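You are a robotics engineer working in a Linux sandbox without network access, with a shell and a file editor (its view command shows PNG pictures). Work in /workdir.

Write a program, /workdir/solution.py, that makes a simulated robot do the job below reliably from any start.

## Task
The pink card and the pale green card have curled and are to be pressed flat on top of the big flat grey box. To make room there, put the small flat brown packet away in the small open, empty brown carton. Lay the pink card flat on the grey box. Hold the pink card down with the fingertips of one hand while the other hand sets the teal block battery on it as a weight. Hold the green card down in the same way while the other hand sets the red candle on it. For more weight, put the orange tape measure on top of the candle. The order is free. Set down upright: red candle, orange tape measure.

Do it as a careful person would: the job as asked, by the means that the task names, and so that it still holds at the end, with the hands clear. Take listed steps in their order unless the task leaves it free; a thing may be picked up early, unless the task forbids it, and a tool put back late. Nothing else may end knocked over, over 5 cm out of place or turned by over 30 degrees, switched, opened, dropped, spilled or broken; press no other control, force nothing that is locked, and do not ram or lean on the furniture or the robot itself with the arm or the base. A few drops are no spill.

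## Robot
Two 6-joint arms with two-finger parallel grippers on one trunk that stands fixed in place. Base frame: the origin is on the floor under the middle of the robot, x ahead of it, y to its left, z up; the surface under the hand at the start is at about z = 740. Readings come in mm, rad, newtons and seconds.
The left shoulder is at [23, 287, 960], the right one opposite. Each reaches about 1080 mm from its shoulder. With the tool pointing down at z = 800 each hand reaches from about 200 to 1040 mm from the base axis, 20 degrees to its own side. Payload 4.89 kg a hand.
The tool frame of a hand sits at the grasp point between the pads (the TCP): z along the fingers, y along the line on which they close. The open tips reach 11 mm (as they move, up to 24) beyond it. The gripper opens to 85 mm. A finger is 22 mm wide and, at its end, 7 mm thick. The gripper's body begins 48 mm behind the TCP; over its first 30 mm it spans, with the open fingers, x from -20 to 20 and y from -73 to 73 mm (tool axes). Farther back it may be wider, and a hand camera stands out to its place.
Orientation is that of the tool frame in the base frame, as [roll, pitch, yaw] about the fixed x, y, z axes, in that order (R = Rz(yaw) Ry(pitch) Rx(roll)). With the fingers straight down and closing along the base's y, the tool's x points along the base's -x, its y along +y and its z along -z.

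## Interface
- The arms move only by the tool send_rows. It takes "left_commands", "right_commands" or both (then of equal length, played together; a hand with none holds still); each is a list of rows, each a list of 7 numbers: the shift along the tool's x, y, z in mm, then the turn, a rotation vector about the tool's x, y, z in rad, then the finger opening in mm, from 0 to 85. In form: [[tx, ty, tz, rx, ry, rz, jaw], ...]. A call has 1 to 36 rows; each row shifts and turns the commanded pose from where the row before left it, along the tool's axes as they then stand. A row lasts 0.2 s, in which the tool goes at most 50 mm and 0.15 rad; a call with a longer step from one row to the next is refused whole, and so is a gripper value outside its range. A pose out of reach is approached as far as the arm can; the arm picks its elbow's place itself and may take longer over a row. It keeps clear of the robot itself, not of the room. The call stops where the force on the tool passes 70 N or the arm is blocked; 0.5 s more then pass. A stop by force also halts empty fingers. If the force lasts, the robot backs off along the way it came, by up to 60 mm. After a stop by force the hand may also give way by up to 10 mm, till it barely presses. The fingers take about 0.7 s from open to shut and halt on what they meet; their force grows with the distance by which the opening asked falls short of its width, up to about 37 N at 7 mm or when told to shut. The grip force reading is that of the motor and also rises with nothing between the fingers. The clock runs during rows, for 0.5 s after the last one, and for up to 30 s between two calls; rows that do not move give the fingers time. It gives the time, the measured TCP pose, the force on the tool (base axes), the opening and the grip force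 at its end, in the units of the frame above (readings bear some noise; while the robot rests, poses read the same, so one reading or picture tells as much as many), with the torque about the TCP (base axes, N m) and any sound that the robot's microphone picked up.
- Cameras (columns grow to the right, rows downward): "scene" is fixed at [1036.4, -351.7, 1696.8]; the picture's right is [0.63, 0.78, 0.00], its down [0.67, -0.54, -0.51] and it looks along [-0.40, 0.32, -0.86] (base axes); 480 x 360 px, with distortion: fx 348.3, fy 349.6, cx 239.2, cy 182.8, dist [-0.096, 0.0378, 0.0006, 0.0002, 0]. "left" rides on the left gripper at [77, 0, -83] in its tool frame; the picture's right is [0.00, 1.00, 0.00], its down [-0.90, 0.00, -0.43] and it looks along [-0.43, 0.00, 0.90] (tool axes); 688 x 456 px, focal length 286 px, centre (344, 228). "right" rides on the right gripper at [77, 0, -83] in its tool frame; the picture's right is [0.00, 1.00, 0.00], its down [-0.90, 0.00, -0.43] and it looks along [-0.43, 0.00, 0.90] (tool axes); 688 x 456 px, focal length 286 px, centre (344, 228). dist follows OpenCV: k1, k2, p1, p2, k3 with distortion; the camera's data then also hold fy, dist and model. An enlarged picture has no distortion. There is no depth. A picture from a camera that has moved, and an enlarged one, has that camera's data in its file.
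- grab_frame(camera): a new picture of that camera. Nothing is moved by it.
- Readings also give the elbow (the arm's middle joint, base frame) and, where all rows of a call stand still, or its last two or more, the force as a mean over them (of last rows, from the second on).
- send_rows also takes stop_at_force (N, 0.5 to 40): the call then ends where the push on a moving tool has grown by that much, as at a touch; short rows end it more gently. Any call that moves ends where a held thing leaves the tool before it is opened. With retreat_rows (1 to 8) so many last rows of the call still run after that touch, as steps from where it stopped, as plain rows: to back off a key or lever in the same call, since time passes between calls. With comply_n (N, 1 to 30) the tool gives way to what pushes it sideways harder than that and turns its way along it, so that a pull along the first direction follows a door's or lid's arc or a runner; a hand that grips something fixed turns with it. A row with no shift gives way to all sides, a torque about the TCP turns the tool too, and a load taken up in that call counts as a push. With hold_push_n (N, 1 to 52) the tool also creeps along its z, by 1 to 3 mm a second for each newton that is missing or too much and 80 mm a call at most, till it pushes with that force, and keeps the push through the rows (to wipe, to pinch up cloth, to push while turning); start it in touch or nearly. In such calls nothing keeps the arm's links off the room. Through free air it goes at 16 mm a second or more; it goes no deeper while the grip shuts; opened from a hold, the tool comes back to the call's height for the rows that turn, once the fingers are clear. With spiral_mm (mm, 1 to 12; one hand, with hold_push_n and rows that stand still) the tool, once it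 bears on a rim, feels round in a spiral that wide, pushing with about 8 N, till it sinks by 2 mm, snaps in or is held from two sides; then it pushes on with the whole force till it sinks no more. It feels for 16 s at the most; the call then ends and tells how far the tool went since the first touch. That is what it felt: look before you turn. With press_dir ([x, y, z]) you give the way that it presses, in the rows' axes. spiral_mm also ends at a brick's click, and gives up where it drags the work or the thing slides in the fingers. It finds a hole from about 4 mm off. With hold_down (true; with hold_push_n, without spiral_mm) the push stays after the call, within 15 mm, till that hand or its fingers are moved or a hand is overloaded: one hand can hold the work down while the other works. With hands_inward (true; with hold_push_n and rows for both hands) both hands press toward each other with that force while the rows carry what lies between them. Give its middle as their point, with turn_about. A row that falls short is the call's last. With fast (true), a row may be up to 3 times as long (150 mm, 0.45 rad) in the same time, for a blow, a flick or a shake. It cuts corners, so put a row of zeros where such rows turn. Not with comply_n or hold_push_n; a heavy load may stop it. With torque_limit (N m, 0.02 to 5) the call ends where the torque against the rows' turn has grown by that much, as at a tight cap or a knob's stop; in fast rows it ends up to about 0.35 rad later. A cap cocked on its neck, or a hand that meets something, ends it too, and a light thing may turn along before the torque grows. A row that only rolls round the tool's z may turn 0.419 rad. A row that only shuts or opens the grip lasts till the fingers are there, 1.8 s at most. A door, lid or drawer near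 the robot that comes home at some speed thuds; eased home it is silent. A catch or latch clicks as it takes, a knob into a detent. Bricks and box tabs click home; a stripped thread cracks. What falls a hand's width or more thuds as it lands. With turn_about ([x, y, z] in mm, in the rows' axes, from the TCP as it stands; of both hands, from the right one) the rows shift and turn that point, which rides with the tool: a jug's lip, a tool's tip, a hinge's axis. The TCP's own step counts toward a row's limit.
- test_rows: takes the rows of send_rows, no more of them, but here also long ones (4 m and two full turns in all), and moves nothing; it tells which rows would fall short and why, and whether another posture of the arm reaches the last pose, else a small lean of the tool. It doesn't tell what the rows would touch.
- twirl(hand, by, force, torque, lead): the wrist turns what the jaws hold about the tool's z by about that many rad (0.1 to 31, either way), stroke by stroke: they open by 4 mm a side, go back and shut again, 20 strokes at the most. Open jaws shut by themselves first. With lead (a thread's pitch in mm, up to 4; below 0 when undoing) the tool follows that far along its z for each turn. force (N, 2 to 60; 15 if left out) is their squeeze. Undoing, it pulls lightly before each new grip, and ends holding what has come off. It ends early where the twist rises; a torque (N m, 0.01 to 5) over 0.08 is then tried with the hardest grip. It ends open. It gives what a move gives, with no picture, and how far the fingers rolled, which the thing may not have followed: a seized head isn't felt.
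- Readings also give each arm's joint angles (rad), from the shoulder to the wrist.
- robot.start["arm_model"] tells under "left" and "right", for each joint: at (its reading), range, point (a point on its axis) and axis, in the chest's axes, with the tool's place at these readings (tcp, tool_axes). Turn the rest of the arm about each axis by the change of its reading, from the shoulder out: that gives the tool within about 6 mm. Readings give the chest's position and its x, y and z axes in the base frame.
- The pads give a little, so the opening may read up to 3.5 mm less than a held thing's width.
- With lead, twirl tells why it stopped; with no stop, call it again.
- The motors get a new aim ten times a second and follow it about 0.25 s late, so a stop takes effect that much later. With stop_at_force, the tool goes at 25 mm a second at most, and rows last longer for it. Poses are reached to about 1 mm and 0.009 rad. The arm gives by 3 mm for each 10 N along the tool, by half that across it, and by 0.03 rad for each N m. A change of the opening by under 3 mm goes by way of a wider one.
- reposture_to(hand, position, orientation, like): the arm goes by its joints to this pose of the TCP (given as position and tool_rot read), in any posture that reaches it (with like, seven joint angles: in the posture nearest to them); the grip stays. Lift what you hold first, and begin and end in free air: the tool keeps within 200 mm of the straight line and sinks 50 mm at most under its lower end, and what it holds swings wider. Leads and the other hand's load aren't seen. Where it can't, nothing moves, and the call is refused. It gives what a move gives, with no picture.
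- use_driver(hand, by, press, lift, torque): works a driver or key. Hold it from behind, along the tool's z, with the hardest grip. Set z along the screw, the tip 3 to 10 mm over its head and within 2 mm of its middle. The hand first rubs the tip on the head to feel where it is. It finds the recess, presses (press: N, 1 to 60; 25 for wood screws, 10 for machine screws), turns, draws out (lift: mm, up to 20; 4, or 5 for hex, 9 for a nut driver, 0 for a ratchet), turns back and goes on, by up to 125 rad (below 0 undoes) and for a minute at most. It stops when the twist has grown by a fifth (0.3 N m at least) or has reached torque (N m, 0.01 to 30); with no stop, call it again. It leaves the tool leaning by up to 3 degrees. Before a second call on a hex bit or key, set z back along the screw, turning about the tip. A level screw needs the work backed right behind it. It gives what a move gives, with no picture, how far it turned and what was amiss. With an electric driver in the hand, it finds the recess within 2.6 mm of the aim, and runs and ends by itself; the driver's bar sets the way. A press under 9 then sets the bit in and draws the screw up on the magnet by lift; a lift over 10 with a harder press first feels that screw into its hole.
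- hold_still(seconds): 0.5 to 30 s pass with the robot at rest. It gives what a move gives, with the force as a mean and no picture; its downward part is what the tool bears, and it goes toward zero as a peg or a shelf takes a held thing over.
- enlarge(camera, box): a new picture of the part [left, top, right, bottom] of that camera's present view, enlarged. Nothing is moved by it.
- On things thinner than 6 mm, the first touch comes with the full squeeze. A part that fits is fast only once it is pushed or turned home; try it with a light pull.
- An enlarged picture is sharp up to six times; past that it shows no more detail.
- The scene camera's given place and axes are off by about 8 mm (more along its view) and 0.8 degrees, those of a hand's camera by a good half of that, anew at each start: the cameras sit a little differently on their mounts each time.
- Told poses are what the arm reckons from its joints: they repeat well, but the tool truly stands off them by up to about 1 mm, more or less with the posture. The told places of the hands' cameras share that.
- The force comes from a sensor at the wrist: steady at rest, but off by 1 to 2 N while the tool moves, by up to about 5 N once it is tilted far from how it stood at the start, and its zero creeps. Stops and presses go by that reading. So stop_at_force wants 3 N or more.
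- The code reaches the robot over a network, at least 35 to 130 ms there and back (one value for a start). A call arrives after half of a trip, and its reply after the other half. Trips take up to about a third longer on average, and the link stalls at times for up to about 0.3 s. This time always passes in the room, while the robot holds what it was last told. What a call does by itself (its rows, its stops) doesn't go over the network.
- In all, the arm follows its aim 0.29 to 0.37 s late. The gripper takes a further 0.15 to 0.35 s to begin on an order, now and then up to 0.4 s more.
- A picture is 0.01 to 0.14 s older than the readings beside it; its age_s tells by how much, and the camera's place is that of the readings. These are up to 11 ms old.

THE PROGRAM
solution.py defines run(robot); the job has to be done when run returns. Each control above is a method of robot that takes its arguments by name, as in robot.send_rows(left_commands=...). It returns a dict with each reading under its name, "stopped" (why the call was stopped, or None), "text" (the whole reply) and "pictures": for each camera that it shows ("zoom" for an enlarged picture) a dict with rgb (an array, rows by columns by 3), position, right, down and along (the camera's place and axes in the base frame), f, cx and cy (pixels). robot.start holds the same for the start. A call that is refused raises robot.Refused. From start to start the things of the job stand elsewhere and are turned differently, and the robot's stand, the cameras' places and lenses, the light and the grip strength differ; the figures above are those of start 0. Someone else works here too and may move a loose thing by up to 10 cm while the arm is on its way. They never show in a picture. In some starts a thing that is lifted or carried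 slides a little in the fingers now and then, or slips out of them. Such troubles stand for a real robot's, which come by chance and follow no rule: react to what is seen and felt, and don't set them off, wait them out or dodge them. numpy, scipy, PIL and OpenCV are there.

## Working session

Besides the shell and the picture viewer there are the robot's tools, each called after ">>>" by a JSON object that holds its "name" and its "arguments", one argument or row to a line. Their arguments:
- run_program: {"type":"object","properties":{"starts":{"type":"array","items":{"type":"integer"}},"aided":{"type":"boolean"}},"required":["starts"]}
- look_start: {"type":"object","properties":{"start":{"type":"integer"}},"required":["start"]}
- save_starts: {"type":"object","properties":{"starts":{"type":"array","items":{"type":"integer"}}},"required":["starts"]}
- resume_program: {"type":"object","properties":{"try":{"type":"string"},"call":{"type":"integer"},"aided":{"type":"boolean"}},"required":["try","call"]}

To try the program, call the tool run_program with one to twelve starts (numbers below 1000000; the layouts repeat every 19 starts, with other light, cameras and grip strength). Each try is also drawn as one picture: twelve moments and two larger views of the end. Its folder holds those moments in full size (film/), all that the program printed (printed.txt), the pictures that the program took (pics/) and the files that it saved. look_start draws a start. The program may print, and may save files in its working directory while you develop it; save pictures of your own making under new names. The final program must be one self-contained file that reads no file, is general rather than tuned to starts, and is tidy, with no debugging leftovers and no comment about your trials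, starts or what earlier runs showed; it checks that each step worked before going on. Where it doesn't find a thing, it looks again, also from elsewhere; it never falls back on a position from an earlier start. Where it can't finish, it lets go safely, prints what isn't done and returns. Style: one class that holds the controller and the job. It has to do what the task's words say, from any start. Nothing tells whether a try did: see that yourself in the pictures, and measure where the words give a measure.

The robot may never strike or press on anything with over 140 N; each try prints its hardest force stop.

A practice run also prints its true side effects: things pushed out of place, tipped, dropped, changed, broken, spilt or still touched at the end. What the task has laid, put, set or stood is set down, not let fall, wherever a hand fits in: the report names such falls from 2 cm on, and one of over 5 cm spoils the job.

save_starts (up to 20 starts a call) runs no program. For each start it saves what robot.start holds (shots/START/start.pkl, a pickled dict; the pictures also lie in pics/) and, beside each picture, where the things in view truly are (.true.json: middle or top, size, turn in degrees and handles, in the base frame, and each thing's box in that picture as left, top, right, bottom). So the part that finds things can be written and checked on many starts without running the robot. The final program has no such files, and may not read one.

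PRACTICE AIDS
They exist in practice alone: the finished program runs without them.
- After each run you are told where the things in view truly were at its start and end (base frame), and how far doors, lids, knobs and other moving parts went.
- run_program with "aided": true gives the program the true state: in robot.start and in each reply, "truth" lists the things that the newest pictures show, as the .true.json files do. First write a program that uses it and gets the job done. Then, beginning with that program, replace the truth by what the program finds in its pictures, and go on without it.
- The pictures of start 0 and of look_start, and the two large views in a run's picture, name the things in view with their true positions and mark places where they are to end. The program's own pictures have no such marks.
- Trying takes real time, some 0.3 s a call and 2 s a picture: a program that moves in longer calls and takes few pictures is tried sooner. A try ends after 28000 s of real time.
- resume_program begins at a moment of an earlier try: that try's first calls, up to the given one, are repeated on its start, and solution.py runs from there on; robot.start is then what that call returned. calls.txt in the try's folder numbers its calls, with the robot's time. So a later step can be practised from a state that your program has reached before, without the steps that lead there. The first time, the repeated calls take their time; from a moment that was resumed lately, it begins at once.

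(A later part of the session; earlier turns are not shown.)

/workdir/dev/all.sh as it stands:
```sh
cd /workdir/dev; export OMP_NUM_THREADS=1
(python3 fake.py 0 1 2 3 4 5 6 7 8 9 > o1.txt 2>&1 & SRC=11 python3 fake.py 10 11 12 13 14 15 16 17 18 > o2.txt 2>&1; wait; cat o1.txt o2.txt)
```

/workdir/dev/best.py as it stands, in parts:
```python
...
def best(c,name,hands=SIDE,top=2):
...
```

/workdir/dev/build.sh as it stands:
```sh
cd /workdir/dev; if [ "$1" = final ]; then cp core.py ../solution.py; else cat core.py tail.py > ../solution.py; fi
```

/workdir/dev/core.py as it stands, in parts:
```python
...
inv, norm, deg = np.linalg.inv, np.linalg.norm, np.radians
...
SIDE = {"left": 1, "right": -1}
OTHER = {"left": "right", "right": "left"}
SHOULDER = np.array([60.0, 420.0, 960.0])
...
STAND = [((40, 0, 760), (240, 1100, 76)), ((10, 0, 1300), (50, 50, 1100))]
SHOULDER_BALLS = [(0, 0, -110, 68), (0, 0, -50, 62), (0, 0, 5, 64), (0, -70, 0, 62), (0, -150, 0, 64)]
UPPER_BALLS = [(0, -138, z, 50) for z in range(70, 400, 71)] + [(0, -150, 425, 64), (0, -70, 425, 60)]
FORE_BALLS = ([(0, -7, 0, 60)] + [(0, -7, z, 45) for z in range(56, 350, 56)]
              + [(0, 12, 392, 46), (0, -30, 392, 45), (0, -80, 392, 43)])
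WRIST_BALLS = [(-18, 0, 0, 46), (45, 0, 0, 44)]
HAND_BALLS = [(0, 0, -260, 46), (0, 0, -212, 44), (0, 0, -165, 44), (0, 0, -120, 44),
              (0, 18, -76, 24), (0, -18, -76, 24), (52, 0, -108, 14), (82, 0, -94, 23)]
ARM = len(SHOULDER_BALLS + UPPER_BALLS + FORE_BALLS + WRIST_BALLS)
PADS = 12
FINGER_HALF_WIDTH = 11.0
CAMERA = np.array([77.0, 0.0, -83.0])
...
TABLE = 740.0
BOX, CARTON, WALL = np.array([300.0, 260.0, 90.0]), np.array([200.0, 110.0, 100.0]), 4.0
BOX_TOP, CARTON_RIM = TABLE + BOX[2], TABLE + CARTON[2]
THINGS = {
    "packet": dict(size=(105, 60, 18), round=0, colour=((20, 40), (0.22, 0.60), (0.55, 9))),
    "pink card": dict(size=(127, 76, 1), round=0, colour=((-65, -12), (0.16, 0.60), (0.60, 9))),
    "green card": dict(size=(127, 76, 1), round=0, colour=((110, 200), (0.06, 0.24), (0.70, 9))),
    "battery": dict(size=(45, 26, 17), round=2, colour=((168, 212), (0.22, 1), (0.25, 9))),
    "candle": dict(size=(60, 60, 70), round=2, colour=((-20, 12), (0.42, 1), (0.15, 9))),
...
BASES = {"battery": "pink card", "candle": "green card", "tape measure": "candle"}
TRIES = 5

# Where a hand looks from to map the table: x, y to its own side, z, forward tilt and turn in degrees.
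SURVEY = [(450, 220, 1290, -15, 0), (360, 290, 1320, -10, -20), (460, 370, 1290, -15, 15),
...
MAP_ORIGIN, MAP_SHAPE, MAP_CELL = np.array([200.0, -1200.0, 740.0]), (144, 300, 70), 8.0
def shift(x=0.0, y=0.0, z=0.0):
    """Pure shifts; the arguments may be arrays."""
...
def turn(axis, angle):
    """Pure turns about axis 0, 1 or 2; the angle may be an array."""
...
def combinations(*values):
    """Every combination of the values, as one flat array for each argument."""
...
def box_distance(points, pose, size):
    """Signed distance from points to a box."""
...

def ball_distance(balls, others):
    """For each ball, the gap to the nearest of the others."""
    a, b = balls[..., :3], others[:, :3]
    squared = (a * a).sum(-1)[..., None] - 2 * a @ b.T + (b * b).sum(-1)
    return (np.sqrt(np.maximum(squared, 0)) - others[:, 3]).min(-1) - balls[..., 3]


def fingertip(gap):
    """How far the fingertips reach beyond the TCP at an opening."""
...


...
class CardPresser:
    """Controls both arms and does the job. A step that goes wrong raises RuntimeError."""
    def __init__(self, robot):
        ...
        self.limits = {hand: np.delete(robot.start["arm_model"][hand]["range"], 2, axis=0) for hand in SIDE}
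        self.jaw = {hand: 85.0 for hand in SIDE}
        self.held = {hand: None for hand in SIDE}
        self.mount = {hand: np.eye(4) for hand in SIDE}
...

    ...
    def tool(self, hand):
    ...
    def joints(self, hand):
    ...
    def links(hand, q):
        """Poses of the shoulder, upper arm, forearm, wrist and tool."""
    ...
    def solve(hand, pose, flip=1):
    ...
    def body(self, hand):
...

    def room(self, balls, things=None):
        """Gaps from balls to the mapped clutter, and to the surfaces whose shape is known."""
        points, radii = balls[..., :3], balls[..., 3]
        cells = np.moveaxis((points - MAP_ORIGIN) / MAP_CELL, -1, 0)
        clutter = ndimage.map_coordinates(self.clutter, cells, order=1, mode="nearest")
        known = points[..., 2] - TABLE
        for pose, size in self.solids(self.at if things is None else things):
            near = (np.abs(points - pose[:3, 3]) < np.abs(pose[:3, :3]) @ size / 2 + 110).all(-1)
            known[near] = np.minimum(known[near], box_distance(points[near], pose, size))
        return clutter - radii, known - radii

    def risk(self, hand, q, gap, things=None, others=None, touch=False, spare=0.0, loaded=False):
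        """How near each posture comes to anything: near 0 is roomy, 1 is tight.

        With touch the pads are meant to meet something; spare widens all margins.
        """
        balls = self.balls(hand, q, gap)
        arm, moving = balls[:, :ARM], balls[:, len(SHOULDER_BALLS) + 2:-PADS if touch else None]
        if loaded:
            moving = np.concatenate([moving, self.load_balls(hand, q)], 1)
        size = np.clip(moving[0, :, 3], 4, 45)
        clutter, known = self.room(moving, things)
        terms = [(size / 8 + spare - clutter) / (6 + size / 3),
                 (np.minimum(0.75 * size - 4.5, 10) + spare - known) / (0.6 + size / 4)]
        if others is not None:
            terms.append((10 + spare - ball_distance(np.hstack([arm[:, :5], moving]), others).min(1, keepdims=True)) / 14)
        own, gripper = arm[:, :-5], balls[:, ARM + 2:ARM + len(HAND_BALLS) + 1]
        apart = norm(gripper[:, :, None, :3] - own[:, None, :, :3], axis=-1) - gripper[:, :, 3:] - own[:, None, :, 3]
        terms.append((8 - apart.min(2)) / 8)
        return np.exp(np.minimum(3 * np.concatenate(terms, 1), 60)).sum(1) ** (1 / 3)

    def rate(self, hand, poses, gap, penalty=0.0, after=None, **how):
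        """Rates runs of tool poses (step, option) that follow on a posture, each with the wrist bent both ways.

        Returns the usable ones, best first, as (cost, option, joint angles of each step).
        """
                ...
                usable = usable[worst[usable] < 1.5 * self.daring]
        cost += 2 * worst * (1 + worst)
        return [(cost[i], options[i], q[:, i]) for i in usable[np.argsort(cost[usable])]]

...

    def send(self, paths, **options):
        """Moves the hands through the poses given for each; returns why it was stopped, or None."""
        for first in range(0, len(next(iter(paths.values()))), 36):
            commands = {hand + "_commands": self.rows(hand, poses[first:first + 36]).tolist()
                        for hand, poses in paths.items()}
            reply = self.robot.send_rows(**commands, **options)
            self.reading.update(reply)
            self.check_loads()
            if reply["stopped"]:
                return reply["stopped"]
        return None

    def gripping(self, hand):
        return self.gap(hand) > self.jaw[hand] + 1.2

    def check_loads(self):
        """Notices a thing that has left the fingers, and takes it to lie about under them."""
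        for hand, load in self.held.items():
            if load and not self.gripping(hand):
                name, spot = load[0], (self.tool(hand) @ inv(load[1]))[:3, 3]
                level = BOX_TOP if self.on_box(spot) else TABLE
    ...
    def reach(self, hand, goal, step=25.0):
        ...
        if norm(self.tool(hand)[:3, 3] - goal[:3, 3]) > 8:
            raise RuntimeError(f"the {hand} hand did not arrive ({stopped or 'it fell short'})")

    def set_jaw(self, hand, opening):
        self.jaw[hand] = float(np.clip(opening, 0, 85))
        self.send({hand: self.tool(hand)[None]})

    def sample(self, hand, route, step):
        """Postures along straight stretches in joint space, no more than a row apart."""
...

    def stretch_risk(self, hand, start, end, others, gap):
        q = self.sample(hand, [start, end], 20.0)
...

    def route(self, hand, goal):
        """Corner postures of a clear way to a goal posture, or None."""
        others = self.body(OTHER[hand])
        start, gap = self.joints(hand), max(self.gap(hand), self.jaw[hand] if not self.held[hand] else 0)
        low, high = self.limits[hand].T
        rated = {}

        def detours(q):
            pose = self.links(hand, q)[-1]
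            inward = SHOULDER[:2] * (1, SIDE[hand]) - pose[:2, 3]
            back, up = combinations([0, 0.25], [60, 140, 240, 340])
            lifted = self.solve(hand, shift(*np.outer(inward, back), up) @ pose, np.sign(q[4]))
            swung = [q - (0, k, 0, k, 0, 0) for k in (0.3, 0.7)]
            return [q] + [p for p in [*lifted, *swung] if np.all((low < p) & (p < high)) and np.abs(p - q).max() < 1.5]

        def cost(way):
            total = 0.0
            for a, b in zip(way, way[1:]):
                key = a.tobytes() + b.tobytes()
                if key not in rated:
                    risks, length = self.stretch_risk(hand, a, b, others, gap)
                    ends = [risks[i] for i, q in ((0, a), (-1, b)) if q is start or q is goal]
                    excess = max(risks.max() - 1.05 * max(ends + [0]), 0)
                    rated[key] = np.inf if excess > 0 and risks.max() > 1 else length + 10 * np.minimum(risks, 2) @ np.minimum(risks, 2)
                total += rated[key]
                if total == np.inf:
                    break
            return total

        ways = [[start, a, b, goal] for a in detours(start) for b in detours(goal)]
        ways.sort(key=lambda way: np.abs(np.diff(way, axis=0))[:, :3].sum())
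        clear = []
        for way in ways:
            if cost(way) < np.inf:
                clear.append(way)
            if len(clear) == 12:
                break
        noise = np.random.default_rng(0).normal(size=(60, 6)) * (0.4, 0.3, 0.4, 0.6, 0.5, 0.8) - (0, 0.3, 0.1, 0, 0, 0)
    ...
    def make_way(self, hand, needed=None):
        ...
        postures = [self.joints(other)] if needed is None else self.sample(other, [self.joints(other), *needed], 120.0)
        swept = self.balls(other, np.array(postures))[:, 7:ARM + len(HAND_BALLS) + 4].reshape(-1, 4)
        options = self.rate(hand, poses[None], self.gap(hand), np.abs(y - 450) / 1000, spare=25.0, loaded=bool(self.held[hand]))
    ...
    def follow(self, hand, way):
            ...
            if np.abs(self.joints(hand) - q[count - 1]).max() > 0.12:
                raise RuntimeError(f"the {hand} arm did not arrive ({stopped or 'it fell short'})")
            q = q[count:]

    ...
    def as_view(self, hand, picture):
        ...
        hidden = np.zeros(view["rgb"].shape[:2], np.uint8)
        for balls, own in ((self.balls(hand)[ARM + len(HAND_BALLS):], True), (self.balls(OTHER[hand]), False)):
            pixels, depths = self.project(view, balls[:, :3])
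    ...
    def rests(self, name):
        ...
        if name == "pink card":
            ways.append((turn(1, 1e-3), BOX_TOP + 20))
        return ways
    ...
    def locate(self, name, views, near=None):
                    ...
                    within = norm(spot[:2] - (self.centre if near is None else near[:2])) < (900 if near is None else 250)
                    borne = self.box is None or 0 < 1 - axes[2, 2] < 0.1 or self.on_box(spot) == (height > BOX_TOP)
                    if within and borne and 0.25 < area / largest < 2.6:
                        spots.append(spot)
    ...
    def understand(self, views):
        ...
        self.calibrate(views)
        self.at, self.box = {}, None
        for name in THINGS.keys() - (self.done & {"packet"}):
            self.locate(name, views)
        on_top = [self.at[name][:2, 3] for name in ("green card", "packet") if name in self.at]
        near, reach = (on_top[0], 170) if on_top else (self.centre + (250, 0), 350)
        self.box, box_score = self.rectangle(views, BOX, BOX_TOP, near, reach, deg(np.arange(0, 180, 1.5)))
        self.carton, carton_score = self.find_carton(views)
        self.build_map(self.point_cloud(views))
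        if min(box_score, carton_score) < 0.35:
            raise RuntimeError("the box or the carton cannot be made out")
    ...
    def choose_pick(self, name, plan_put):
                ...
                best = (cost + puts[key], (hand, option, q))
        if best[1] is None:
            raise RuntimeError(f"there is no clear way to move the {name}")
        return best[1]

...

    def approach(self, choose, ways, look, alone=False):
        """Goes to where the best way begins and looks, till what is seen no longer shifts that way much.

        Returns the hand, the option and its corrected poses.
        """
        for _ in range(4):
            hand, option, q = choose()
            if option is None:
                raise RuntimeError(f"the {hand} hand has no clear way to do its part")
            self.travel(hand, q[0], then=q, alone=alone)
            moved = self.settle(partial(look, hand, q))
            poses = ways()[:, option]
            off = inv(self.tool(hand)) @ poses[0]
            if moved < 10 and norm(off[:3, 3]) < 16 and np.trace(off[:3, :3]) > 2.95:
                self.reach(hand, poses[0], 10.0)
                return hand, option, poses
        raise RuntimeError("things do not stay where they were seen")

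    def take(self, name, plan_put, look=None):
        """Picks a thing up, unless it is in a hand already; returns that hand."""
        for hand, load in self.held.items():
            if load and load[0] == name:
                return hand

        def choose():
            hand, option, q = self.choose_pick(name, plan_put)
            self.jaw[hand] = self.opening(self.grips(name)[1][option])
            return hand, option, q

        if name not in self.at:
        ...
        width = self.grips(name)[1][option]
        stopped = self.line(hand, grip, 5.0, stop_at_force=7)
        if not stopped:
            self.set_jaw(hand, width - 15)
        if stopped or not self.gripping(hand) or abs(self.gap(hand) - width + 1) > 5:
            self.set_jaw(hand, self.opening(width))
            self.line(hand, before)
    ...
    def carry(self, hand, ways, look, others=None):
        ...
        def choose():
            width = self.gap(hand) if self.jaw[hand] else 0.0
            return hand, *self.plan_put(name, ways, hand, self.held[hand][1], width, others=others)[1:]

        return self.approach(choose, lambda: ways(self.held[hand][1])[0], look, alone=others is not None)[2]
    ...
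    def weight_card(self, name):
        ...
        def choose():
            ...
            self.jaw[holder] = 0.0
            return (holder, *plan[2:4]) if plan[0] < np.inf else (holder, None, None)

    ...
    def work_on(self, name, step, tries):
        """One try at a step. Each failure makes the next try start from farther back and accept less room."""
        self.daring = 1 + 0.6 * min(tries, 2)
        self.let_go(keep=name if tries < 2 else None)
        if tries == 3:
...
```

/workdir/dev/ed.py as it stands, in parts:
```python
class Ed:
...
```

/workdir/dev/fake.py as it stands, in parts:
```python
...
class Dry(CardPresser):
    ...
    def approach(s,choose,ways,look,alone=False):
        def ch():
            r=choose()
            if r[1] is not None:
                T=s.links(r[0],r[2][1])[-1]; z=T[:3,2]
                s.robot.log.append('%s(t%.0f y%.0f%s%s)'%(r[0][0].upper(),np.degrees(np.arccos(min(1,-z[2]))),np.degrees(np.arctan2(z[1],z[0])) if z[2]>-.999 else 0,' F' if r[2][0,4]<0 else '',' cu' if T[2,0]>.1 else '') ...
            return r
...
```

```bash
cd /workdir/dev && cp core.py core_v1.py && cat > e2.py <<'EOF'
from ed import Ed
e=Ed()
e.between('def ball_distance(balls, others):','def fingertip','''def ball_distance(balls, others):
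    """For each ball, the gap to the nearest of the others."""
    a, b = balls[..., :3], np.swapaxes(others, -1, -2)
    squared = (a * a).sum(-1, keepdims=True) - 2 * a @ b[..., :3, :] + (b[..., :3, :] ** 2).sum(-2, keepdims=True)
    return (np.sqrt(np.maximum(squared, 0)) - b[..., 3:, :]).min(-1) - balls[..., 3]


''')
e.rep('''ARM = len(SHOULDER_BALLS + UPPER_BALLS + FORE_BALLS + WRIST_BALLS)
PADS = 12
''','''SHOULDER_END, UPPER_END, FORE_END, ARM, FINGERS = np.cumsum(
    [len(part) for part in (SHOULDER_BALLS, UPPER_BALLS, FORE_BALLS, WRIST_BALLS, HAND_BALLS)])
PADS = 12
TIGHTEST_ELBOW = 2.77
''')
e.rep('''        self.jaw = {hand: 85.0 for hand in SIDE}
''','''        for limits in self.limits.values():
            limits[2, 1] = TIGHTEST_ELBOW
        self.snags = {hand: [] for hand in SIDE}
        self.jaw = {hand: 85.0 for hand in SIDE}
''')
e.method('room','''
    def room(self, balls, things=None):
        """Gaps from balls to the mapped clutter, and to the surfaces whose shape is known.

        Tall clutter counts as taller still, since thin parts on its top escape the map.
        """
        points, radii = balls[..., :3], balls[..., 3]
        cells = np.moveaxis((points - MAP_ORIGIN) / MAP_CELL, -1, 0)
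        cells[2] -= np.interp(points[..., 2] - TABLE, (220, 300), (0, 40 / self.daring ** 2)) / MAP_CELL
        clutter = ndimage.map_coordinates(self.clutter, cells, order=1, mode="nearest")
        known = points[..., 2] - TABLE
        for pose, size in self.solids(self.at if things is None else things):
            near = (np.abs(points - pose[:3, 3]) < np.abs(pose[:3, :3]) @ size / 2 + 110).all(-1)
            known[near] = np.minimum(known[near], box_distance(points[near], pose, size))
        return clutter - radii, known - radii

    def self_room(self, hand, q):
        """How much farther than the robot demands the wrist and the open hand stay from their own arm."""
        balls = self.balls(hand, q, 85.0)
        outer = balls[:, FORE_END - 3:-PADS // 2:]
        return np.min([ball_distance(outer, balls[:, :SHOULDER_END]).min(1) - 38,
                       ball_distance(outer, balls[:, SHOULDER_END:UPPER_END]).min(1) - 30,
                       ball_distance(balls[:, ARM + 2:FINGERS], balls[:, UPPER_END:FORE_END - 3]).min(1) - 24], 0)
'''.replace('FORE_END - 3:-PADS // 2:','FORE_END - 3:'))
e.method('risk','''
    def risk(self, hand, q, gap, things=None, others=None, touch=False, spare=0.0, loaded=False):
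        """How near each posture comes to anything: near 0 is roomy, 1 is tight.

        With touch the pads are meant to meet something; spare widens the margins.
        """
        balls = self.balls(hand, q, gap)
        moving = balls[:, SHOULDER_END + 2:-PADS if touch else None]
        if loaded:
            moving = np.concatenate([moving, self.load_balls(hand, q)], 1)
        size = np.clip(moving[0, :, 3], 4, 45)
        clutter, known = self.room(moving, things)
        terms = [(size / 8 + spare - clutter) / (6 + size / 3) + np.maximum(-3 - clutter, 0) / 5,
                 (np.minimum(0.75 * size - 4.5, 10) + spare - known) / (0.6 + size / 4),
                 -self.self_room(hand, q)[:, None] / 3]
        if others is not None:
            apart = ball_distance(np.hstack([balls[:, :SHOULDER_END], moving]), others).min(1, keepdims=True)
            terms.append((10 + spare - apart) / 14)
        return np.exp(np.minimum(3 * np.concatenate(terms, 1), 60)).sum(1) ** (1 / 3)

    def wariness(self, hand, q):
        """A cost for postures like those in which the arm has been stopped."""
        return sum((8 * np.exp(-np.abs(q - snag).sum(-1) / 0.5) for snag in self.snags[hand]), np.zeros(q.shape[:-1]))
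''')
e.rep('''        cost += 2 * worst * (1 + worst)
''','''        cost += 2 * worst * (1 + worst) + self.wariness(hand, q).max(0)
''')
e.method('send','''
    def send(self, paths, **options):
        """Moves the hands through the poses given for each; returns why it was stopped, or None."""
        for first in range(0, len(next(iter(paths.values()))), 36):
            if first and any(norm(self.tool(hand)[:3, 3] - poses[first - 1, :3, 3]) > 6 for hand, poses in paths.items()):
                return "it fell short"
            commands = {hand + "_commands": self.rows(hand, poses[first:first + 36]).tolist()
                        for hand, poses in paths.items()}
            reply = self.robot.send_rows(**commands, **options)
            self.reading.update(reply)
            self.check_loads()
            if reply["stopped"]:
                return reply["stopped"]
        return None

    def snag(self, hand, stopped):
        """Notes the posture in which an arm did not get on, and gives the step up."""
        self.snags[hand].append(self.joints(hand))
        raise RuntimeError(f"the {hand} arm did not arrive ({stopped or 'it fell short'})")
''')
e.rep('''            raise RuntimeError(f"the {hand} hand did not arrive ({stopped or 'it fell short'})")
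''','''            self.snag(hand, stopped)
''')
e.rep('''                raise RuntimeError(f"the {hand} arm did not arrive ({stopped or 'it fell short'})")
            q = q[count:]''','''                self.snag(hand, stopped)
            q = q[count:]''')
e.rep('''        self.send({hand: self.tool(hand)[None]})

''','''        return self.send({hand: self.tool(hand)[None]})

''')
e.method('stretch_risk','''
    def price(self, hand, start, end, joining=True):
        """The cost of a straight stretch in joint space.

        It may be tight only while it leads out of a tight start or, when joining, into a tight end.
        """
        q, loaded = self.sample(hand, [start, end], 20.0), bool(self.held[hand])
        gap = max(self.gap(hand), 0 if loaded else self.jaw[hand])
        risks = self.risk(hand, q, gap, others=self.body(OTHER[hand]), spare=10.0, loaded=loaded)
        allowed = np.maximum(np.minimum.accumulate(risks), joining * np.minimum.accumulate(risks[::-1])[::-1])
        if (risks > np.maximum(1.15 * allowed, 1)).any():
            return np.inf
        return (1 + 10 * np.minimum(risks, 2) ** 2 + 10 * self.wariness(hand, q)).sum()

    def detours(self, hand, q):
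        """Postures with the tool lifted, drawn in or swung up from this one."""
        pose, (low, high) = self.links(hand, q)[-1], self.limits[hand].T
        inward = SHOULDER[:2] * (1, SIDE[hand]) - pose[:2, 3]
        back, up = combinations([0, 0.25], [60, 140, 240, 340])
        lifted = self.solve(hand, shift(*np.outer(inward, back), up) @ pose, np.sign(q[4]))
        swung = [q - (0, k, 0, k, 0, 0) for k in (0.3, 0.7)]
        return [p for p in [*lifted, *swung] if np.all((low < p) & (p < high)) and np.abs(p - q).max() < 1.5]
''')
e.method('route','''
    def route(self, hand, goal):
        """Corner postures of a clear way to a goal posture, or None.

        Ways grow from both ends, first by plain detours and then at random, till two of them can be joined.
        """
        def grow(tree, cost, way, q):
            cost += self.price(hand, way[-1], q, joining=False)
            tree += [(cost, way + [q])] * bool(cost < np.inf)
            return cost < np.inf

        def join(pairs, tries, enough):
            clear = []
            pairs = sorted(pairs, key=lambda p: p[0][0] + p[1][0] + 25 * np.abs(p[0][1][-1] - p[1][1][-1])[:3].sum())
            for (first, out), (last, back) in pairs[:tries]:
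                cost = first + last + self.price(hand, out[-1], back[-1])
                clear += [(cost, out + back[::-1])] * bool(cost < np.inf)
                if len(clear) == enough:
                    break
            return min(clear, key=lambda way: way[0])[1] if clear else None

        trees = [(0.0, [self.joints(hand)])], [(0.0, [goal])]
        for tree in trees:
            for q in self.detours(hand, tree[0][1][0]):
                grow(tree, *tree[0], q)
        found, chance = join(product(*trees), 121, 10), np.random.default_rng(0)
        low, high = self.limits[hand].T
        for k in range(600):
            if found:
                break
            tree, other = trees[k % 2], trees[1 - k % 2]
            cost, way = tree[chance.integers(len(tree))]
            offset = chance.normal((0, -0.2, 0, 0, 0, 0), (0.4, 0.3, 0.4, 0.6, 0.5, 0.8)) + (other[0][1][0] - way[-1]) / 3
            if grow(tree, cost, way, np.clip(way[-1] + chance.uniform(0.1, 1) * offset, low + 0.1, high - 0.1)):
                found = join(product(*(tree[-1:], other)[::1 - 2 * (k % 2)]), 3, 1)
        return found
''')
e.rep('''[:, 7:ARM + len(HAND_BALLS) + 4]''','''[:, 7:FINGERS + 4]''')
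e.rep('''self.balls(hand)[ARM + len(HAND_BALLS):]''','''self.balls(hand)[FINGERS:]''')
# daring only when planning fails
e.method('approach','''
    def approach(self, choose, ways, look, alone=False):
        """Goes to where the best way begins and looks, till what is seen no longer shifts that way much.

        Less room is accepted only where no roomy way exists. Returns the hand, the option and its corrected poses.
        """
        for _ in range(4):
            for self.daring in DARING:
                choice = choose()
                if choice:
                    break
            else:
                raise RuntimeError("there is no clear way to do the next step")
            hand, option, q = choice
            self.travel(hand, q[0], then=q, alone=alone)
            moved = self.settle(partial(look, hand, q))
            poses = ways()[:, option]
            off = inv(self.tool(hand)) @ poses[0]
            if moved < 10 and norm(off[:3, 3]) < 16 and np.trace(off[:3, :3]) > 2.95:
                self.reach(hand, poses[0], 10.0)
                return hand, option, poses
        raise RuntimeError("things do not stay where they were seen")
''')
e.rep('TRIES = 5\n','TRIES = 5\nDARING = (1.0, 1.3, 1.7, 2.2)\n')
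e.rep('''        if best[1] is None:
            raise RuntimeError(f"there is no clear way to move the {name}")
''','')
e.rep('''            hand, option, q = self.choose_pick(name, plan_put)
            self.jaw[hand] = self.opening(self.grips(name)[1][option])
            return hand, option, q
''','''            choice = self.choose_pick(name, plan_put)
            if choice:
                self.jaw[choice[0]] = self.opening(self.grips(name)[1][choice[1]])
            return choice
''')
e.rep('''        stopped = self.line(hand, grip, 5.0, stop_at_force=7)
        if not stopped:
            self.set_jaw(hand, width - 15)
        if stopped or not self.gripping(hand) or abs(self.gap(hand) - width + 1) > 5:
''','''        stopped = self.line(hand, grip, 5.0, stop_at_force=7) or self.set_jaw(hand, width - 15)
        if stopped or not self.gripping(hand) or not -6 < self.gap(hand) - width < 9:
            self.snags[hand].append(self.joints(hand))
''')
e.rep('''            return hand, *self.plan_put(name, ways, hand, self.held[hand][1], width, others=others)[1:]
''','''            cost, option, q = self.plan_put(name, ways, hand, self.held[hand][1], width, others=others)
            return (hand, option, q) if cost < np.inf else None
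''')
e.rep('''if plan[0] < np.inf else (holder, None, None)''','''if plan[0] < np.inf else None''')
e.rep('''        """One try at a step. Each failure makes the next try start from farther back and accept less room."""
        self.daring = 1 + 0.6 * min(tries, 2)
''','''        """One try at a step. Each failure makes the next try start from farther back."""
''')
e.between('''        self.at, self.box = {}, None
''','''        self.carton, carton_score''','''        self.at, self.box = {}, None
        on_top = [name for name in ("green card", "packet") if self.locate(name, views)]
        near, reach = (self.at[on_top[0]][:2, 3], 170) if on_top else (self.centre + (250, 0), 350)
        self.box, box_score = self.rectangle(views, BOX, BOX_TOP, near, reach, deg(np.arange(0, 180, 1.5)))
        self.at = {}
        for name in THINGS:
            if name != "packet" or name not in self.done:
                self.locate(name, views)
''')
e.rep('''                    borne = self.box is None or 0 < 1 - axes[2, 2] < 0.1 or self.on_box(spot) == (height > BOX_TOP)
''','''                    borne = self.box is None or self.on_box(spot) == (height > BOX_TOP and axes[0, 2] != ASKEW)
''')
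e.rep('''ways.append((turn(1, 1e-3), BOX_TOP + 20))''','''ways.append((turn(1, np.arcsin(ASKEW)), BOX_TOP + 20))''')
e.save()
EOF
echo
```

```text
(no output)
```

```bash
cd /workdir/dev && python3 - <<'EOF'
s=open('e2.py').read()
i=s.index("e.rep('''                    borne = ")
s=s[:i]+'''e.rep("""                    borne = self.box is None or 0 < 1 - axes[2, 2] < 0.1 or self.on_box(spot) == (height > BOX_TOP)
""","""                    borne = self.box is None or self.on_box(spot) == boxed
""")
e.method('rests',\'\'\'
    @staticmethod
    def rests(name):
        """The ways a thing may rest: its axes, the height of its middle, and whether it is on the box."""
        levels = [TABLE, BOX_TOP]
        if name == "tape measure":
            levels.append(BOX_TOP + THINGS["candle"]["size"][2] + 1)
        ways = [(np.eye(4), level + THINGS[name]["size"][2] / 2, level > TABLE) for level in levels]
        if name == "pink card":
            ways.append((turn(1, 1e-3), BOX_TOP + 20, False))
        return ways
\'\'\')
e.rep("for axes, height in self.rests(name):","for axes, height, boxed in self.rests(name):")
e.save()
'''
open('e2.py','w').write(s)
EOF
python3 e2.py && python3 - <<'EOF'
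import sys; sys.path.insert(0,'/workdir/dev')
from off import *
OK,B=pickle.load(open('self.pkl','rb')); c=CardPresser(R0(2))
def g(Q): return np.minimum(c.self_room('left',Q),(2.77-Q[:,2])*300)
def stand(Q):
    b=c.balls('left',Q,85.)[:,12:]; return np.min([(box_distance(b[...,:3],shift(*m),z)-b[...,3]).min(1) for m,z in STAND],0)
gb=g(B); k=stand(B)>25
print(np.percentile(gb[k],[0,25,50,75,90,97,100]).round(), k.sum()); print(B[k][gb[k]>-3], gb[k][gb[k]>-3])
print((g(OK[::5])<0).mean())
R=np.array([[-0.986,-0.309,2.525,0.695,0.805,1.721],[0.475,-0.319,2.649,0.681,-1.344,-1.538],[0.038,-0.326,2.393,1.382,1.606,1.573],[-1.271,-0.243,2.508,0.869,0.909,1.67],[-1.295,0.108,2.738,1.363,0.691,1.71]])
print(g(R))
EOF
sed -i 's/            if r\[1\] is not None:/            if r:/' fake.py; sed -i "s/' cu' if T\[2,0\]>.1 else ''))/(' cu' if T[2,0]>.1 else '')+(' D%.1f'%s.daring if s.daring>1 else '')))/" fake.py; time bash all.sh
```

```text
[-37. -21. -16. -11.  -4.  -0.  12.] 192
[[-0.06 -0.27  2.24  0.7   1.14  0.18]
 [ 0.23 -0.05  2.06  0.08  2.16  1.41]
 [-0.75 -0.19  2.03 -0.05  2.11  2.13]
 [ 0.12 -0.21  2.38  0.08  2.15 -1.41]
 [-1.07 -0.18  2.29 -0.02  2.16  0.69]
 [-0.17  0.11  2.22  0.86  1.42  0.88]
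 [-0.29  0.02  2.16  0.08  2.11 -1.58]
 [ 0.56 -0.36  2.17  0.67  1.66  0.33]
 [-0.19  0.23  2.2   0.59  1.19 -0.34]
 [-0.21 -0.37  2.3   0.72  1.07  0.13]
 [-0.15 -0.35  2.78  1.54 -2.32  0.64]
 [-1.16 -0.58  2.48 -0.6  -2.26  0.01]] [ 1.13  7.28  0.97  4.82 -2.04 -1.56 11.74 -0.63 -0.77 -2.56 -2.43  2.91]
0.021094112192860455
[ -7.68 -15.82 -10.96  -3.05 -12.23]
The job is done.
0 cpu 9 rt 235 (25, 'tin', 'right', 54, 73) (35, 137, '') R(t30 y-3 cu) R(t36 y-143) R(t90 y80 cu) R(t66 y92) L(t8 y-145 cu) R(t40 y21) L(t7 y11 cu) R(t23 y56 cu) L(t40 y-33) R(t23 y162 cu) R(t15 y72 cu) R(t15 y87 cu)
The job is done.
1 cpu 13 rt 241 (25, 'tin', 'right', 51, 79) (33, 148, '') L(t40 y3 cu) L(t27 y-120) R(t90 y80) R(t66 y128) L(t8 y-86) R(t30 y77) L(t7 y-133) R(t0 y0) L(t40 y-7) R(t0 y0) R(t7 y-120 cu) R(t8 y-72 cu)
The job is done.
2 cpu 8 rt 245 (29, 'tin', 'left', 54, 83) (32, 153, '') L(t40 y90 cu) L(t27 y-120) L(t86 y-45 F) REPOSTURE L(t66 y0 F) L(t8 y-90) REPOSTURE R(t30 y78) L(t7 y-132) R(t7 y72) L(t30 y-110) R(t7 y80) R(t8 y-24) R(t8 y-15)
The job is done.
3 cpu 8 rt 223 (28, 'tin', 'left', 54, 77) (30, 134, '') L(t30 y83 cu) L(t33 y-136) L(t87 y-50 F) REPOSTURE L(t66 y-12 F) L(t0 y0) REPOSTURE R(t40 y91) L(t0 y0) R(t30 y69) L(t30 y-117) R(t30 y68) R(t0 y0) R(t0 y0)
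The job is done.
4 cpu 12 rt 233 (25, 'tin', 'right', 51, 80) (31, 187, '') L(t40 y-2 cu) L(t27 y-120) R(t90 y80) R(t66 y138) L(t0 y0) R(t40 y87) L(t0 y0) R(t30 y74) L(t30 y-142) R(t30 y23) R(t0 y0) R(t0 y0)
The job is done.
5 cpu 12 rt 256 (11, 'tower', 'right', 19, 213) (29, 154, '') R(t30 y-3 cu) R(t33 y-136) R(t84 y15 F) REPOSTURE R(t66 y12 F) L(t15 y11) REPOSTURE R(t60 y96 cu) L(t15 y-34) R(t15 y131) L(t30 y-43) R(t15 y152) R(t8 y97 D1.7) R(t8 y102)
The job is done.
6 cpu 8 rt 230 (27, 'sewing', 'left', 43, 164) (30, 150, '') R(t30 y-4 cu) R(t33 y-136) L(t85 y-30 F) REPOSTURE L(t66 y-4 F) L(t7 y-166 cu) REPOSTURE R(t40 y68) L(t7 y43 cu) L(t8 y-12) R(t40 y126) L(t7 y-34) R(t0 y0) R(t0 y0)
The job is done.
7 cpu 12 rt 232 (22, 'sewing', 'left', 58, 117) (29, 142, '') L(t40 y80 cu) L(t27 y-120) L(t85 y-30 F) REPOSTURE L(t66 y-40 F) L(t7 y-90) REPOSTURE R(t40 y112) L(t8 y-23) R(t7 y57) L(t40 y-40) R(t8 y115) R(t0 y0) R(t0 y0)
The job is done.
8 cpu 7 rt 246 (5, 'tower', 'right', 13, 183, [378.0, -94.0, 1072.0], 6, ['weight_card', 'hold_down', 'touch_down', 'line']) (17, 198, '') L(t30 y101 cu) L(t23 y-180) L(t89 y70) L(t66 y126) REPOSTURE L(t15 y-90) REPOSTURE R(t40 y4 cu) L(t15 y-126) L(t60 y107 cu) R(t50 y1 cu) L(t60 y-104 cu) L(t0 y0) L(t0 y0)
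The job is done.
9 cpu 9 rt 233 (25, 'tin', 'right', 51, 80) (32, 141, '') R(t30 y89 cu) R(t36 y-143) R(t90 y80) R(t66 y124) L(t7 y-90) R(t30 y13) L(t7 y-137) L(t15 y152 cu) R(t40 y79) L(t15 y-76 cu) R(t0 y0) R(t0 y0)
The job is done.
10 cpu 10 rt 222 (30, 'tin', 'left', 54, 83) (27, 136, '') L(t30 y103 cu) L(t33 y-136) L(t85 y-35 F) REPOSTURE L(t66 y-22 F) L(t15 y-90) REPOSTURE R(t50 y116 cu) L(t15 y-14) L(t38 y41) R(t30 y63) L(t38 y-92) R(t8 y-111 cu) R(t8 y-17 cu)
The job is done.
11 cpu 9 rt 291 (1, 'sewing', 'left', 18, 169, [707.0, 368.0, 1057.0], 10, ['work_on', 'weight_card', 'take', 'line']) (26, 209, '') R(t30 y86 cu) R(t33 y-136) L(t86 y-40 F) REPOSTURE L(t66 y1 F) L(t0 y0) REPOSTURE R(t40 y44) L(t0 y0) L(t38 y118 cu D1.3) R(t60 y16 F cu) REPOSTURE L(t38 y-54 cu) L(t15 y159) L(t15 y-34) REPOSTURE
The job is done.
12 cpu 8 rt 229 (19, 'sewing', 'right', 43, 154) (32, 135, '') R(t30 y6 cu) R(t33 y-136) L(t85 y-35 F) REPOSTURE L(t66 y-14 F) L(t7 y-90) REPOSTURE R(t30 y24) L(t8 y-156) R(t37 y50 cu) L(t30 y-144) R(t37 y36 cu) R(t7 y108 cu) R(t7 y126 cu)
The job is done.
13 cpu 10 rt 248 (30, 'sewing', 'left', 31, 135) (20, 190, '') R(t30 y96 cu) R(t33 y-136) L(t85 y-35 F) REPOSTURE L(t66 y-14 F) L(t0 y0) REPOSTURE R(t40 y4) L(t0 y0) L(t38 y102 cu) R(t40 y66) L(t38 y-49 cu) R(t30 y-74 cu) R(t30 y36 cu)
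The job is done.
14 cpu 11 rt 231 (16, 'sewing', 'right', 35, 157) (31, 136, '') R(t30 y-81 cu) R(t24 y-162) R(t89 y75) R(t66 y-96) L(t15 y-90) R(t50 y118 cu) L(t15 y-7) R(t23 y71) L(t30 y-21) R(t22 y139) R(t8 y-105 cu) R(t8 y-66 cu)
The job is done.
15 cpu 8 rt 227 (30, 'tin', 'left', 54, 78) (23, 197, '') R(t30 y-10 cu) R(t33 y-136) L(t85 y-35 F) REPOSTURE L(t66 y-15 F) L(t7 y-90) REPOSTURE R(t30 y23) L(t8 y-157) R(t30 y61) L(t30 y-170) R(t30 y-10) R(t15 y11) R(t15 y35)
The job is done.
16 cpu 16 rt 236 (25, 'tin', 'right', 51, 75) (29, 140, '') R(t30 y87) R(t29 y-165 cu) R(t90 y80) R(t58 y77) REPOSTURE REPOSTURE L(t7 y-90) R(t40 y55) L(t8 y-170) R(t7 y96) L(t60 y47 cu) R(t7 y-93) L(t15 y-174) L(t15 y-153)
The job is done.
17 cpu 33 rt 232 (30, 'sewing', 'left', 40, 125) (32, 131, '') R(t30 y-87 cu) R(t33 y-136) L(t85 y-35 F) REPOSTURE L(t66 y-32 F) L(t15 y-90) REPOSTURE R(t50 y126 cu) L(t15 y-9) R(t23 y125) L(t30 y-57) R(t22 y108) R(t0 y0) R(t0 y0)
The job is done.
18 cpu 9 rt 226 (31, 'tin', 'left', 54, 79) (32, 136, '') R(t30 y-1 cu) R(t33 y-136) L(t85 y-30 F) REPOSTURE L(t66 y-16 F) L(t8 y-84) REPOSTURE R(t30 y16) L(t8 y-164) R(t8 y33) L(t30 y-151) R(t8 y9) R(t0 y0) R(t0 y0)
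real	1m53.085s
user	3m27.413s
sys	0m1.712s
```

```bash
cd /workdir && bash dev/build.sh
```

```text
(no output)
```

>>> {"name": "run_program", "arguments": {
  "starts": [25,26,27,29,30,31,33,34,35,36,37,23],
  "aided": true
}}

```text
start 25: the program ran to its end; ended at 354 s after 213 calls; force stops 0; side effects: none; picture: runs/008_start25/film.png
truly, at the start (base frame, mm): flat packet middle [721.0, 143.0, 839.0], turned 177.0 degrees; small brown carton inside top [560.0, -310.0, 744.0], turned 0.0 degrees; index card middle [435.0, -50.0, 852.0], turned 0.0 degrees; box of napkin rings middle [717.0, 83.0, 785.0], turned -94.0 degrees; teal nine volt battery middle [414.0, 420.0, 748.0], turned 14.0 degrees; green index card middle [643.0, 25.0, 830.0], turned 177.0 degrees; red pillar candle middle [513.0, 352.0, 775.0], turned 138.0 degrees; orange tape measure middle [651.0, -157.0, 774.0], turned -2.0 degrees; sewing machine winder spindle middle [590.0, 504.0, 1046.0], turned to -0.0 degrees (shut 0.0, open 360.0); sewing machine bobbin winder middle [590.0, 512.0, 1043.0], slid to 0.0 (shut 0.0, open 12.0); sewing machine hand wheel middle [615.0, 441.0, 980.0], turned to -0.0 degrees (shut 0.0, open 360.0); sewing machine stitch dial middle [537.0, 523.0, 980.0], turned to 0.0 degrees (shut 0.0, open 144.0); sewing machine reverse button middle [547.0, 481.0, 875.0], slid to -0.0 (shut 0.0, open 3.0); sewing machine start and stop button middle [544.0, 526.0, 875.0], slid to -0.0 (shut 0.0, open 3.0); sewing machine power switch middle [572.0, 445.0, 825.0], slid to 0.0 (shut 0.0, open 14.0); recipe tin lid middle [445.0, -50.0, 843.0], turned to -0.0 degrees (shut 0.0, open 100.0)
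truly, at the end (base frame, mm): flat packet middle [560.0, -347.0, 775.0], turned 180.0 degrees; small brown carton inside top [560.0, -310.0, 744.0], turned 0.0 degrees; index card middle [758.0, 138.0, 831.0], turned 44.0 degrees; box of napkin rings middle [717.0, 83.0, 785.0], turned -93.0 degrees; teal nine volt battery middle [767.0, 150.0, 841.0], turned -46.0 degrees; green index card middle [644.0, 26.0, 830.0], turned 177.0 degrees; red pillar candle middle [628.0, 28.0, 866.0], turned 125.0 degrees; orange tape measure middle [627.0, 30.0, 935.0], turned 26.0 degrees; sewing machine winder spindle middle [590.0, 504.0, 1046.0], turned to -0.0 degrees (shut 0.0, open 360.0); sewing machine bobbin winder middle [590.0, 512.0, 1043.0], slid to 0.0 (shut 0.0, open 12.0); sewing machine hand wheel middle [615.0, 441.0, 980.0], turned to -0.0 degrees (shut 0.0, open 360.0); computer tower middle [627.0, -562.0, 928.0], turned -89.0 degrees; small brown carton left flap middle [495.0, -310.0, 885.0], turned to 100.1 degrees (shut 0.0, open 150.0); sewing machine middle [594.0, 646.0, 908.0], turned -86.0 degrees; sewing machine power switch middle [572.0, 445.0, 825.0], slid to 0.0 (shut 0.0, open 14.0)
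truly, parts that move: sewing machine winder spindle turns from 0 (shut) to 360 (open) degrees: -0 at the start, -0 to -0 on the way, -0 at the end; sewing machine bobbin winder slides from 0 (shut) to 12 (open) mm: 0 at the start, 0 to 0 on the way, 0 at the end; sewing machine hand wheel turns from 0 (shut) to 360 (open) degrees: -0 at the start, -0 to -0 on the way, -0 at the end; sewing machine stitch dial turns from 0 (shut) to 144 (open) degrees: 0 at the start, 0 to 0 on the way, 0 at the end; sewing machine reverse button slides from 0 (shut) to 3 (open) mm: -0 at the start, -0 to -0 on the way, -0 at the end; sewing machine start and stop button slides from 0 (shut) to 3 (open) mm: -0 at the start, -0 to -0 on the way, -0 at the end; sewing machine power switch slides from 0 (shut) to 14 (open) mm: 0 at the start, 0 to 0 on the way, 0 at the end; recipe tin lid turns from 0 (shut) to 100 (open) degrees: -0 at the start, -0 to -0 on the way, -0 at the end
the tape measure slipped out of the fingers
The job is done.

start 26: the program ran to its end; ended at 376 s after 211 calls; force stops 0; side effects: none; picture: runs/008_start26/film.png
truly, at the start (base frame, mm): flat packet middle [755.0, 44.0, 839.0], turned 80.0 degrees; small brown carton inside top [560.0, -360.0, 744.0], turned 0.0 degrees; index card middle [435.0, -100.0, 852.0], turned 0.0 degrees; box of napkin rings middle [696.0, 55.0, 785.0], turned 170.0 degrees; teal nine volt battery middle [420.0, 360.0, 748.0], turned -90.0 degrees; green index card middle [647.0, 135.0, 830.0], turned 80.0 degrees; red pillar candle middle [573.0, 273.0, 775.0], turned 67.0 degrees; orange tape measure middle [782.0, -153.0, 774.0], turned -173.0 degrees; sewing machine winder spindle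 middle [590.0, 454.0, 1046.0], turned to -0.0 degrees (shut 0.0, open 360.0); sewing machine bobbin winder middle [590.0, 462.0, 1043.0], slid to 0.0 (shut 0.0, open 12.0); sewing machine hand wheel middle [615.0, 391.0, 980.0], turned to -0.0 degrees (shut 0.0, open 360.0); sewing machine stitch dial middle [537.0, 473.0, 980.0], turned to 0.0 degrees (shut 0.0, open 144.0); small brown carton left flap middle [496.0, -360.0, 885.0], turned to 100.1 degrees (shut 0.0, open 150.0); recipe tin lid middle [445.0, -100.0, 843.0], turned to -0.0 degrees (shut 0.0, open 100.0); sewing machine power switch middle [572.0, 395.0, 825.0], slid to 0.0 (shut 0.0, open 14.0); sewing machine middle [594.0, 596.0, 908.0], turned -86.0 degrees
truly, at the end (base frame, mm): flat packet middle [549.0, -407.0, 790.0], turned 0.0 degrees; small brown carton inside top [560.0, -360.0, 744.0], turned 0.0 degrees; index card middle [730.0, 18.0, 831.0], turned 37.0 degrees; box of napkin rings middle [696.0, 55.0, 785.0], turned 170.0 degrees; teal nine volt battery middle [744.0, 28.0, 841.0], turned -144.0 degrees; green index card middle [647.0, 135.0, 830.0], turned 80.0 degrees; red pillar candle middle [644.0, 123.0, 866.0], turned 133.0 degrees; orange tape measure middle [647.0, 121.0, 935.0], turned -145.0 degrees; sewing machine winder spindle middle [590.0, 454.0, 1046.0], turned to -0.0 degrees (shut 0.0, open 360.0); sewing machine bobbin winder middle [590.0, 462.0, 1043.0], slid to 0.0 (shut 0.0, open 12.0); computer tower disc tray middle [476.0, -615.0, 1064.0], slid to 0.0 (shut 0.0, open 140.0); sewing machine hand wheel middle [615.0, 391.0, 980.0], turned to -0.0 degrees (shut 0.0, open 360.0); computer tower eject button middle [419.0, -671.0, 1042.0], slid to -0.0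 (shut 0.0, open 3.0); sewing machine middle [594.0, 596.0, 908.0], turned -86.0 degrees; computer tower power button middle [417.0, -616.0, 920.0], slid to -0.0 (shut 0.0, open 3.0); sewing machine plug middle [433.0, 503.0, 761.0], turned 20.0 degrees
truly, parts that move: sewing machine winder spindle turns from 0 (shut) to 360 (open) degrees: -0 at the start, -0 to -0 on the way, -0 at the end; sewing machine bobbin winder slides from 0 (shut) to 12 (open) mm: 0 at the start, 0 to 0 on the way, 0 at the end; sewing machine hand wheel turns from 0 (shut) to 360 (open) degrees: -0 at the start, -0 to -0 on the way, -0 at the end; sewing machine stitch dial turns from 0 (shut) to 144 (open) degrees: 0 at the start, 0 to 0 on the way, 0 at the end; small brown carton left flap turns from 0 (shut) to 150 (open) degrees: 100.1 at the start, 100.1 to 100.1 on the way, 100.1 at the end; recipe tin lid turns from 0 (shut) to 100 (open) degrees: -0 at the start, -0 to -0 on the way, -0 at the end; sewing machine power switch slides from 0 (shut) to 14 (open) mm: 0 at the start, 0 to 0 on the way, 0 at the end; small white box front flap turns from 0 (shut) to 150 (open) degrees: 92 at the start, 92 to 92 on the way, 92 at the end
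the battery met nothing on its way down
The job is done.

start 27: the program ran to its end; ended at 542 s after 349 calls; force stops 0; side effects: fresh nine tipped; fresh nine was dropped, not set down; picture: runs/008_start27/film.png
truly, at the start (base frame, mm): flat packet middle [643.0, 370.0, 839.0], turned -79.0 degrees; index card middle [435.0, 300.0, 852.0], turned 0.0 degrees; box of napkin rings middle [702.0, 382.0, 785.0], turned 11.0 degrees; teal nine volt battery middle [420.0, 760.0, 748.0], turned -90.0 degrees; green index card middle [776.0, 325.0, 830.0], turned -79.0 degrees; red pillar candle middle [753.0, 811.0, 775.0], turned -63.0 degrees; orange tape measure middle [713.0, 152.0, 774.0], turned 11.0 degrees; small white box front flap middle [350.0, 609.0, 864.0], turned to 92.0 degrees (shut 0.0, open 150.0); small brown carton left flap middle [496.0, 40.0, 885.0], turned to 100.1 degrees (shut 0.0, open 150.0); small white box middle [395.0, 615.0, 782.0], turned -82.0 degrees; computer tower disc tray middle [476.0, -215.0, 1064.0], slid to 0.0 (shut 0.0, open 140.0); sewing machine hand wheel middle [615.0, 791.0, 980.0], turned to -0.0 degrees (shut 0.0, open 360.0); sewing machine winder spindle middle [590.0, 854.0, 1046.0], turned to -0.0 degrees (shut 0.0, open 360.0); sewing machine stitch dial middle [537.0, 873.0, 980.0], turned to 0.0 degrees (shut 0.0, open 144.0); computer tower power button middle [417.0, -216.0, 920.0], slid to -0.0 (shut 0.0, open 3.0); sewing machine bobbin winder middle [590.0, 862.0, 1043.0], slid to 0.0 (shut 0.0, open 12.0)
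truly, at the end (base frame, mm): flat packet middle [553.0, 40.0, 787.0], turned -180.0 degrees; small brown carton inside top [560.0, 40.0, 744.0], turned 0.0 degrees; index card middle [665.0, 409.0, 831.0], turned 50.0 degrees; box of napkin rings middle [702.0, 382.0, 785.0], turned 11.0 degrees; green index card middle [776.0, 325.0, 830.0], turned -79.0 degrees; red pillar candle middle [753.0, 812.0, 775.0], turned -61.0 degrees; orange tape measure middle [713.0, 152.0, 774.0], turned 11.0 degrees; small white box front flap middle [350.0, 609.0, 864.0], turned to 92.0 degrees (shut 0.0, open 150.0); recipe tin lid middle [445.0, 300.0, 843.0], turned to -0.0 degrees (shut 0.0, open 100.0); sewing machine hand wheel middle [615.0, 791.0, 980.0], turned to -0.0 degrees (shut 0.0, open 360.0); recipe tin middle [450.0, 300.0, 790.0], turned -90.0 degrees; small white box middle [395.0, 615.0, 782.0], turned -82.0 degrees; sewing machine winder spindle middle [590.0, 854.0, 1046.0], turned to -0.0 degrees (shut 0.0, open 360.0); sewing machine bobbin winder middle [590.0, 862.0, 1043.0], slid to 0.0 (shut 0.0, open 12.0); sewing machine stitch dial middle [537.0, 873.0, 980.0], turned to 0.0 degrees (shut 0.0, open 144.0); computer tower middle [627.0, -212.0, 928.0], turned -89.0 degrees
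truly, parts that move: small white box front flap turns from 0 (shut) to 150 (open) degrees: 92 at the start, 92 to 92 on the way, 92 at the end; small brown carton left flap turns from 0 (shut) to 150 (open) degrees: 100.1 at the start, 100.1 to 100.1 on the way, 100.1 at the end; computer tower disc tray slides from 0 (shut) to 140 (open) mm: 0 at the start, 0 to 0 on the way, 0 at the end; sewing machine hand wheel turns from 0 (shut) to 360 (open) degrees: -0 at the start, -0 to -0 on the way, -0 at the end; sewing machine winder spindle turns from 0 (shut) to 360 (open) degrees: -0 at the start, -0 to -0 on the way, -0 at the end; sewing machine stitch dial turns from 0 (shut) to 144 (open) degrees: 0 at the start, 0 to 0 on the way, 0 at the end; computer tower power button slides from 0 (shut) to 3 (open) mm: -0 at the start, -0 to -0 on the way, -0 at the end; sewing machine bobbin winder slides from 0 (shut) to 12 (open) mm: 0 at the start, 0 to 0 on the way, 0 at the end
the battery slipped out of the fingers
the battery cannot be found
the battery cannot be found
the battery cannot be found
the battery cannot be found
the candle was not gripped (the fingers closed on something else)
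there is no clear way to do the next step
there is no clear way to do the next step
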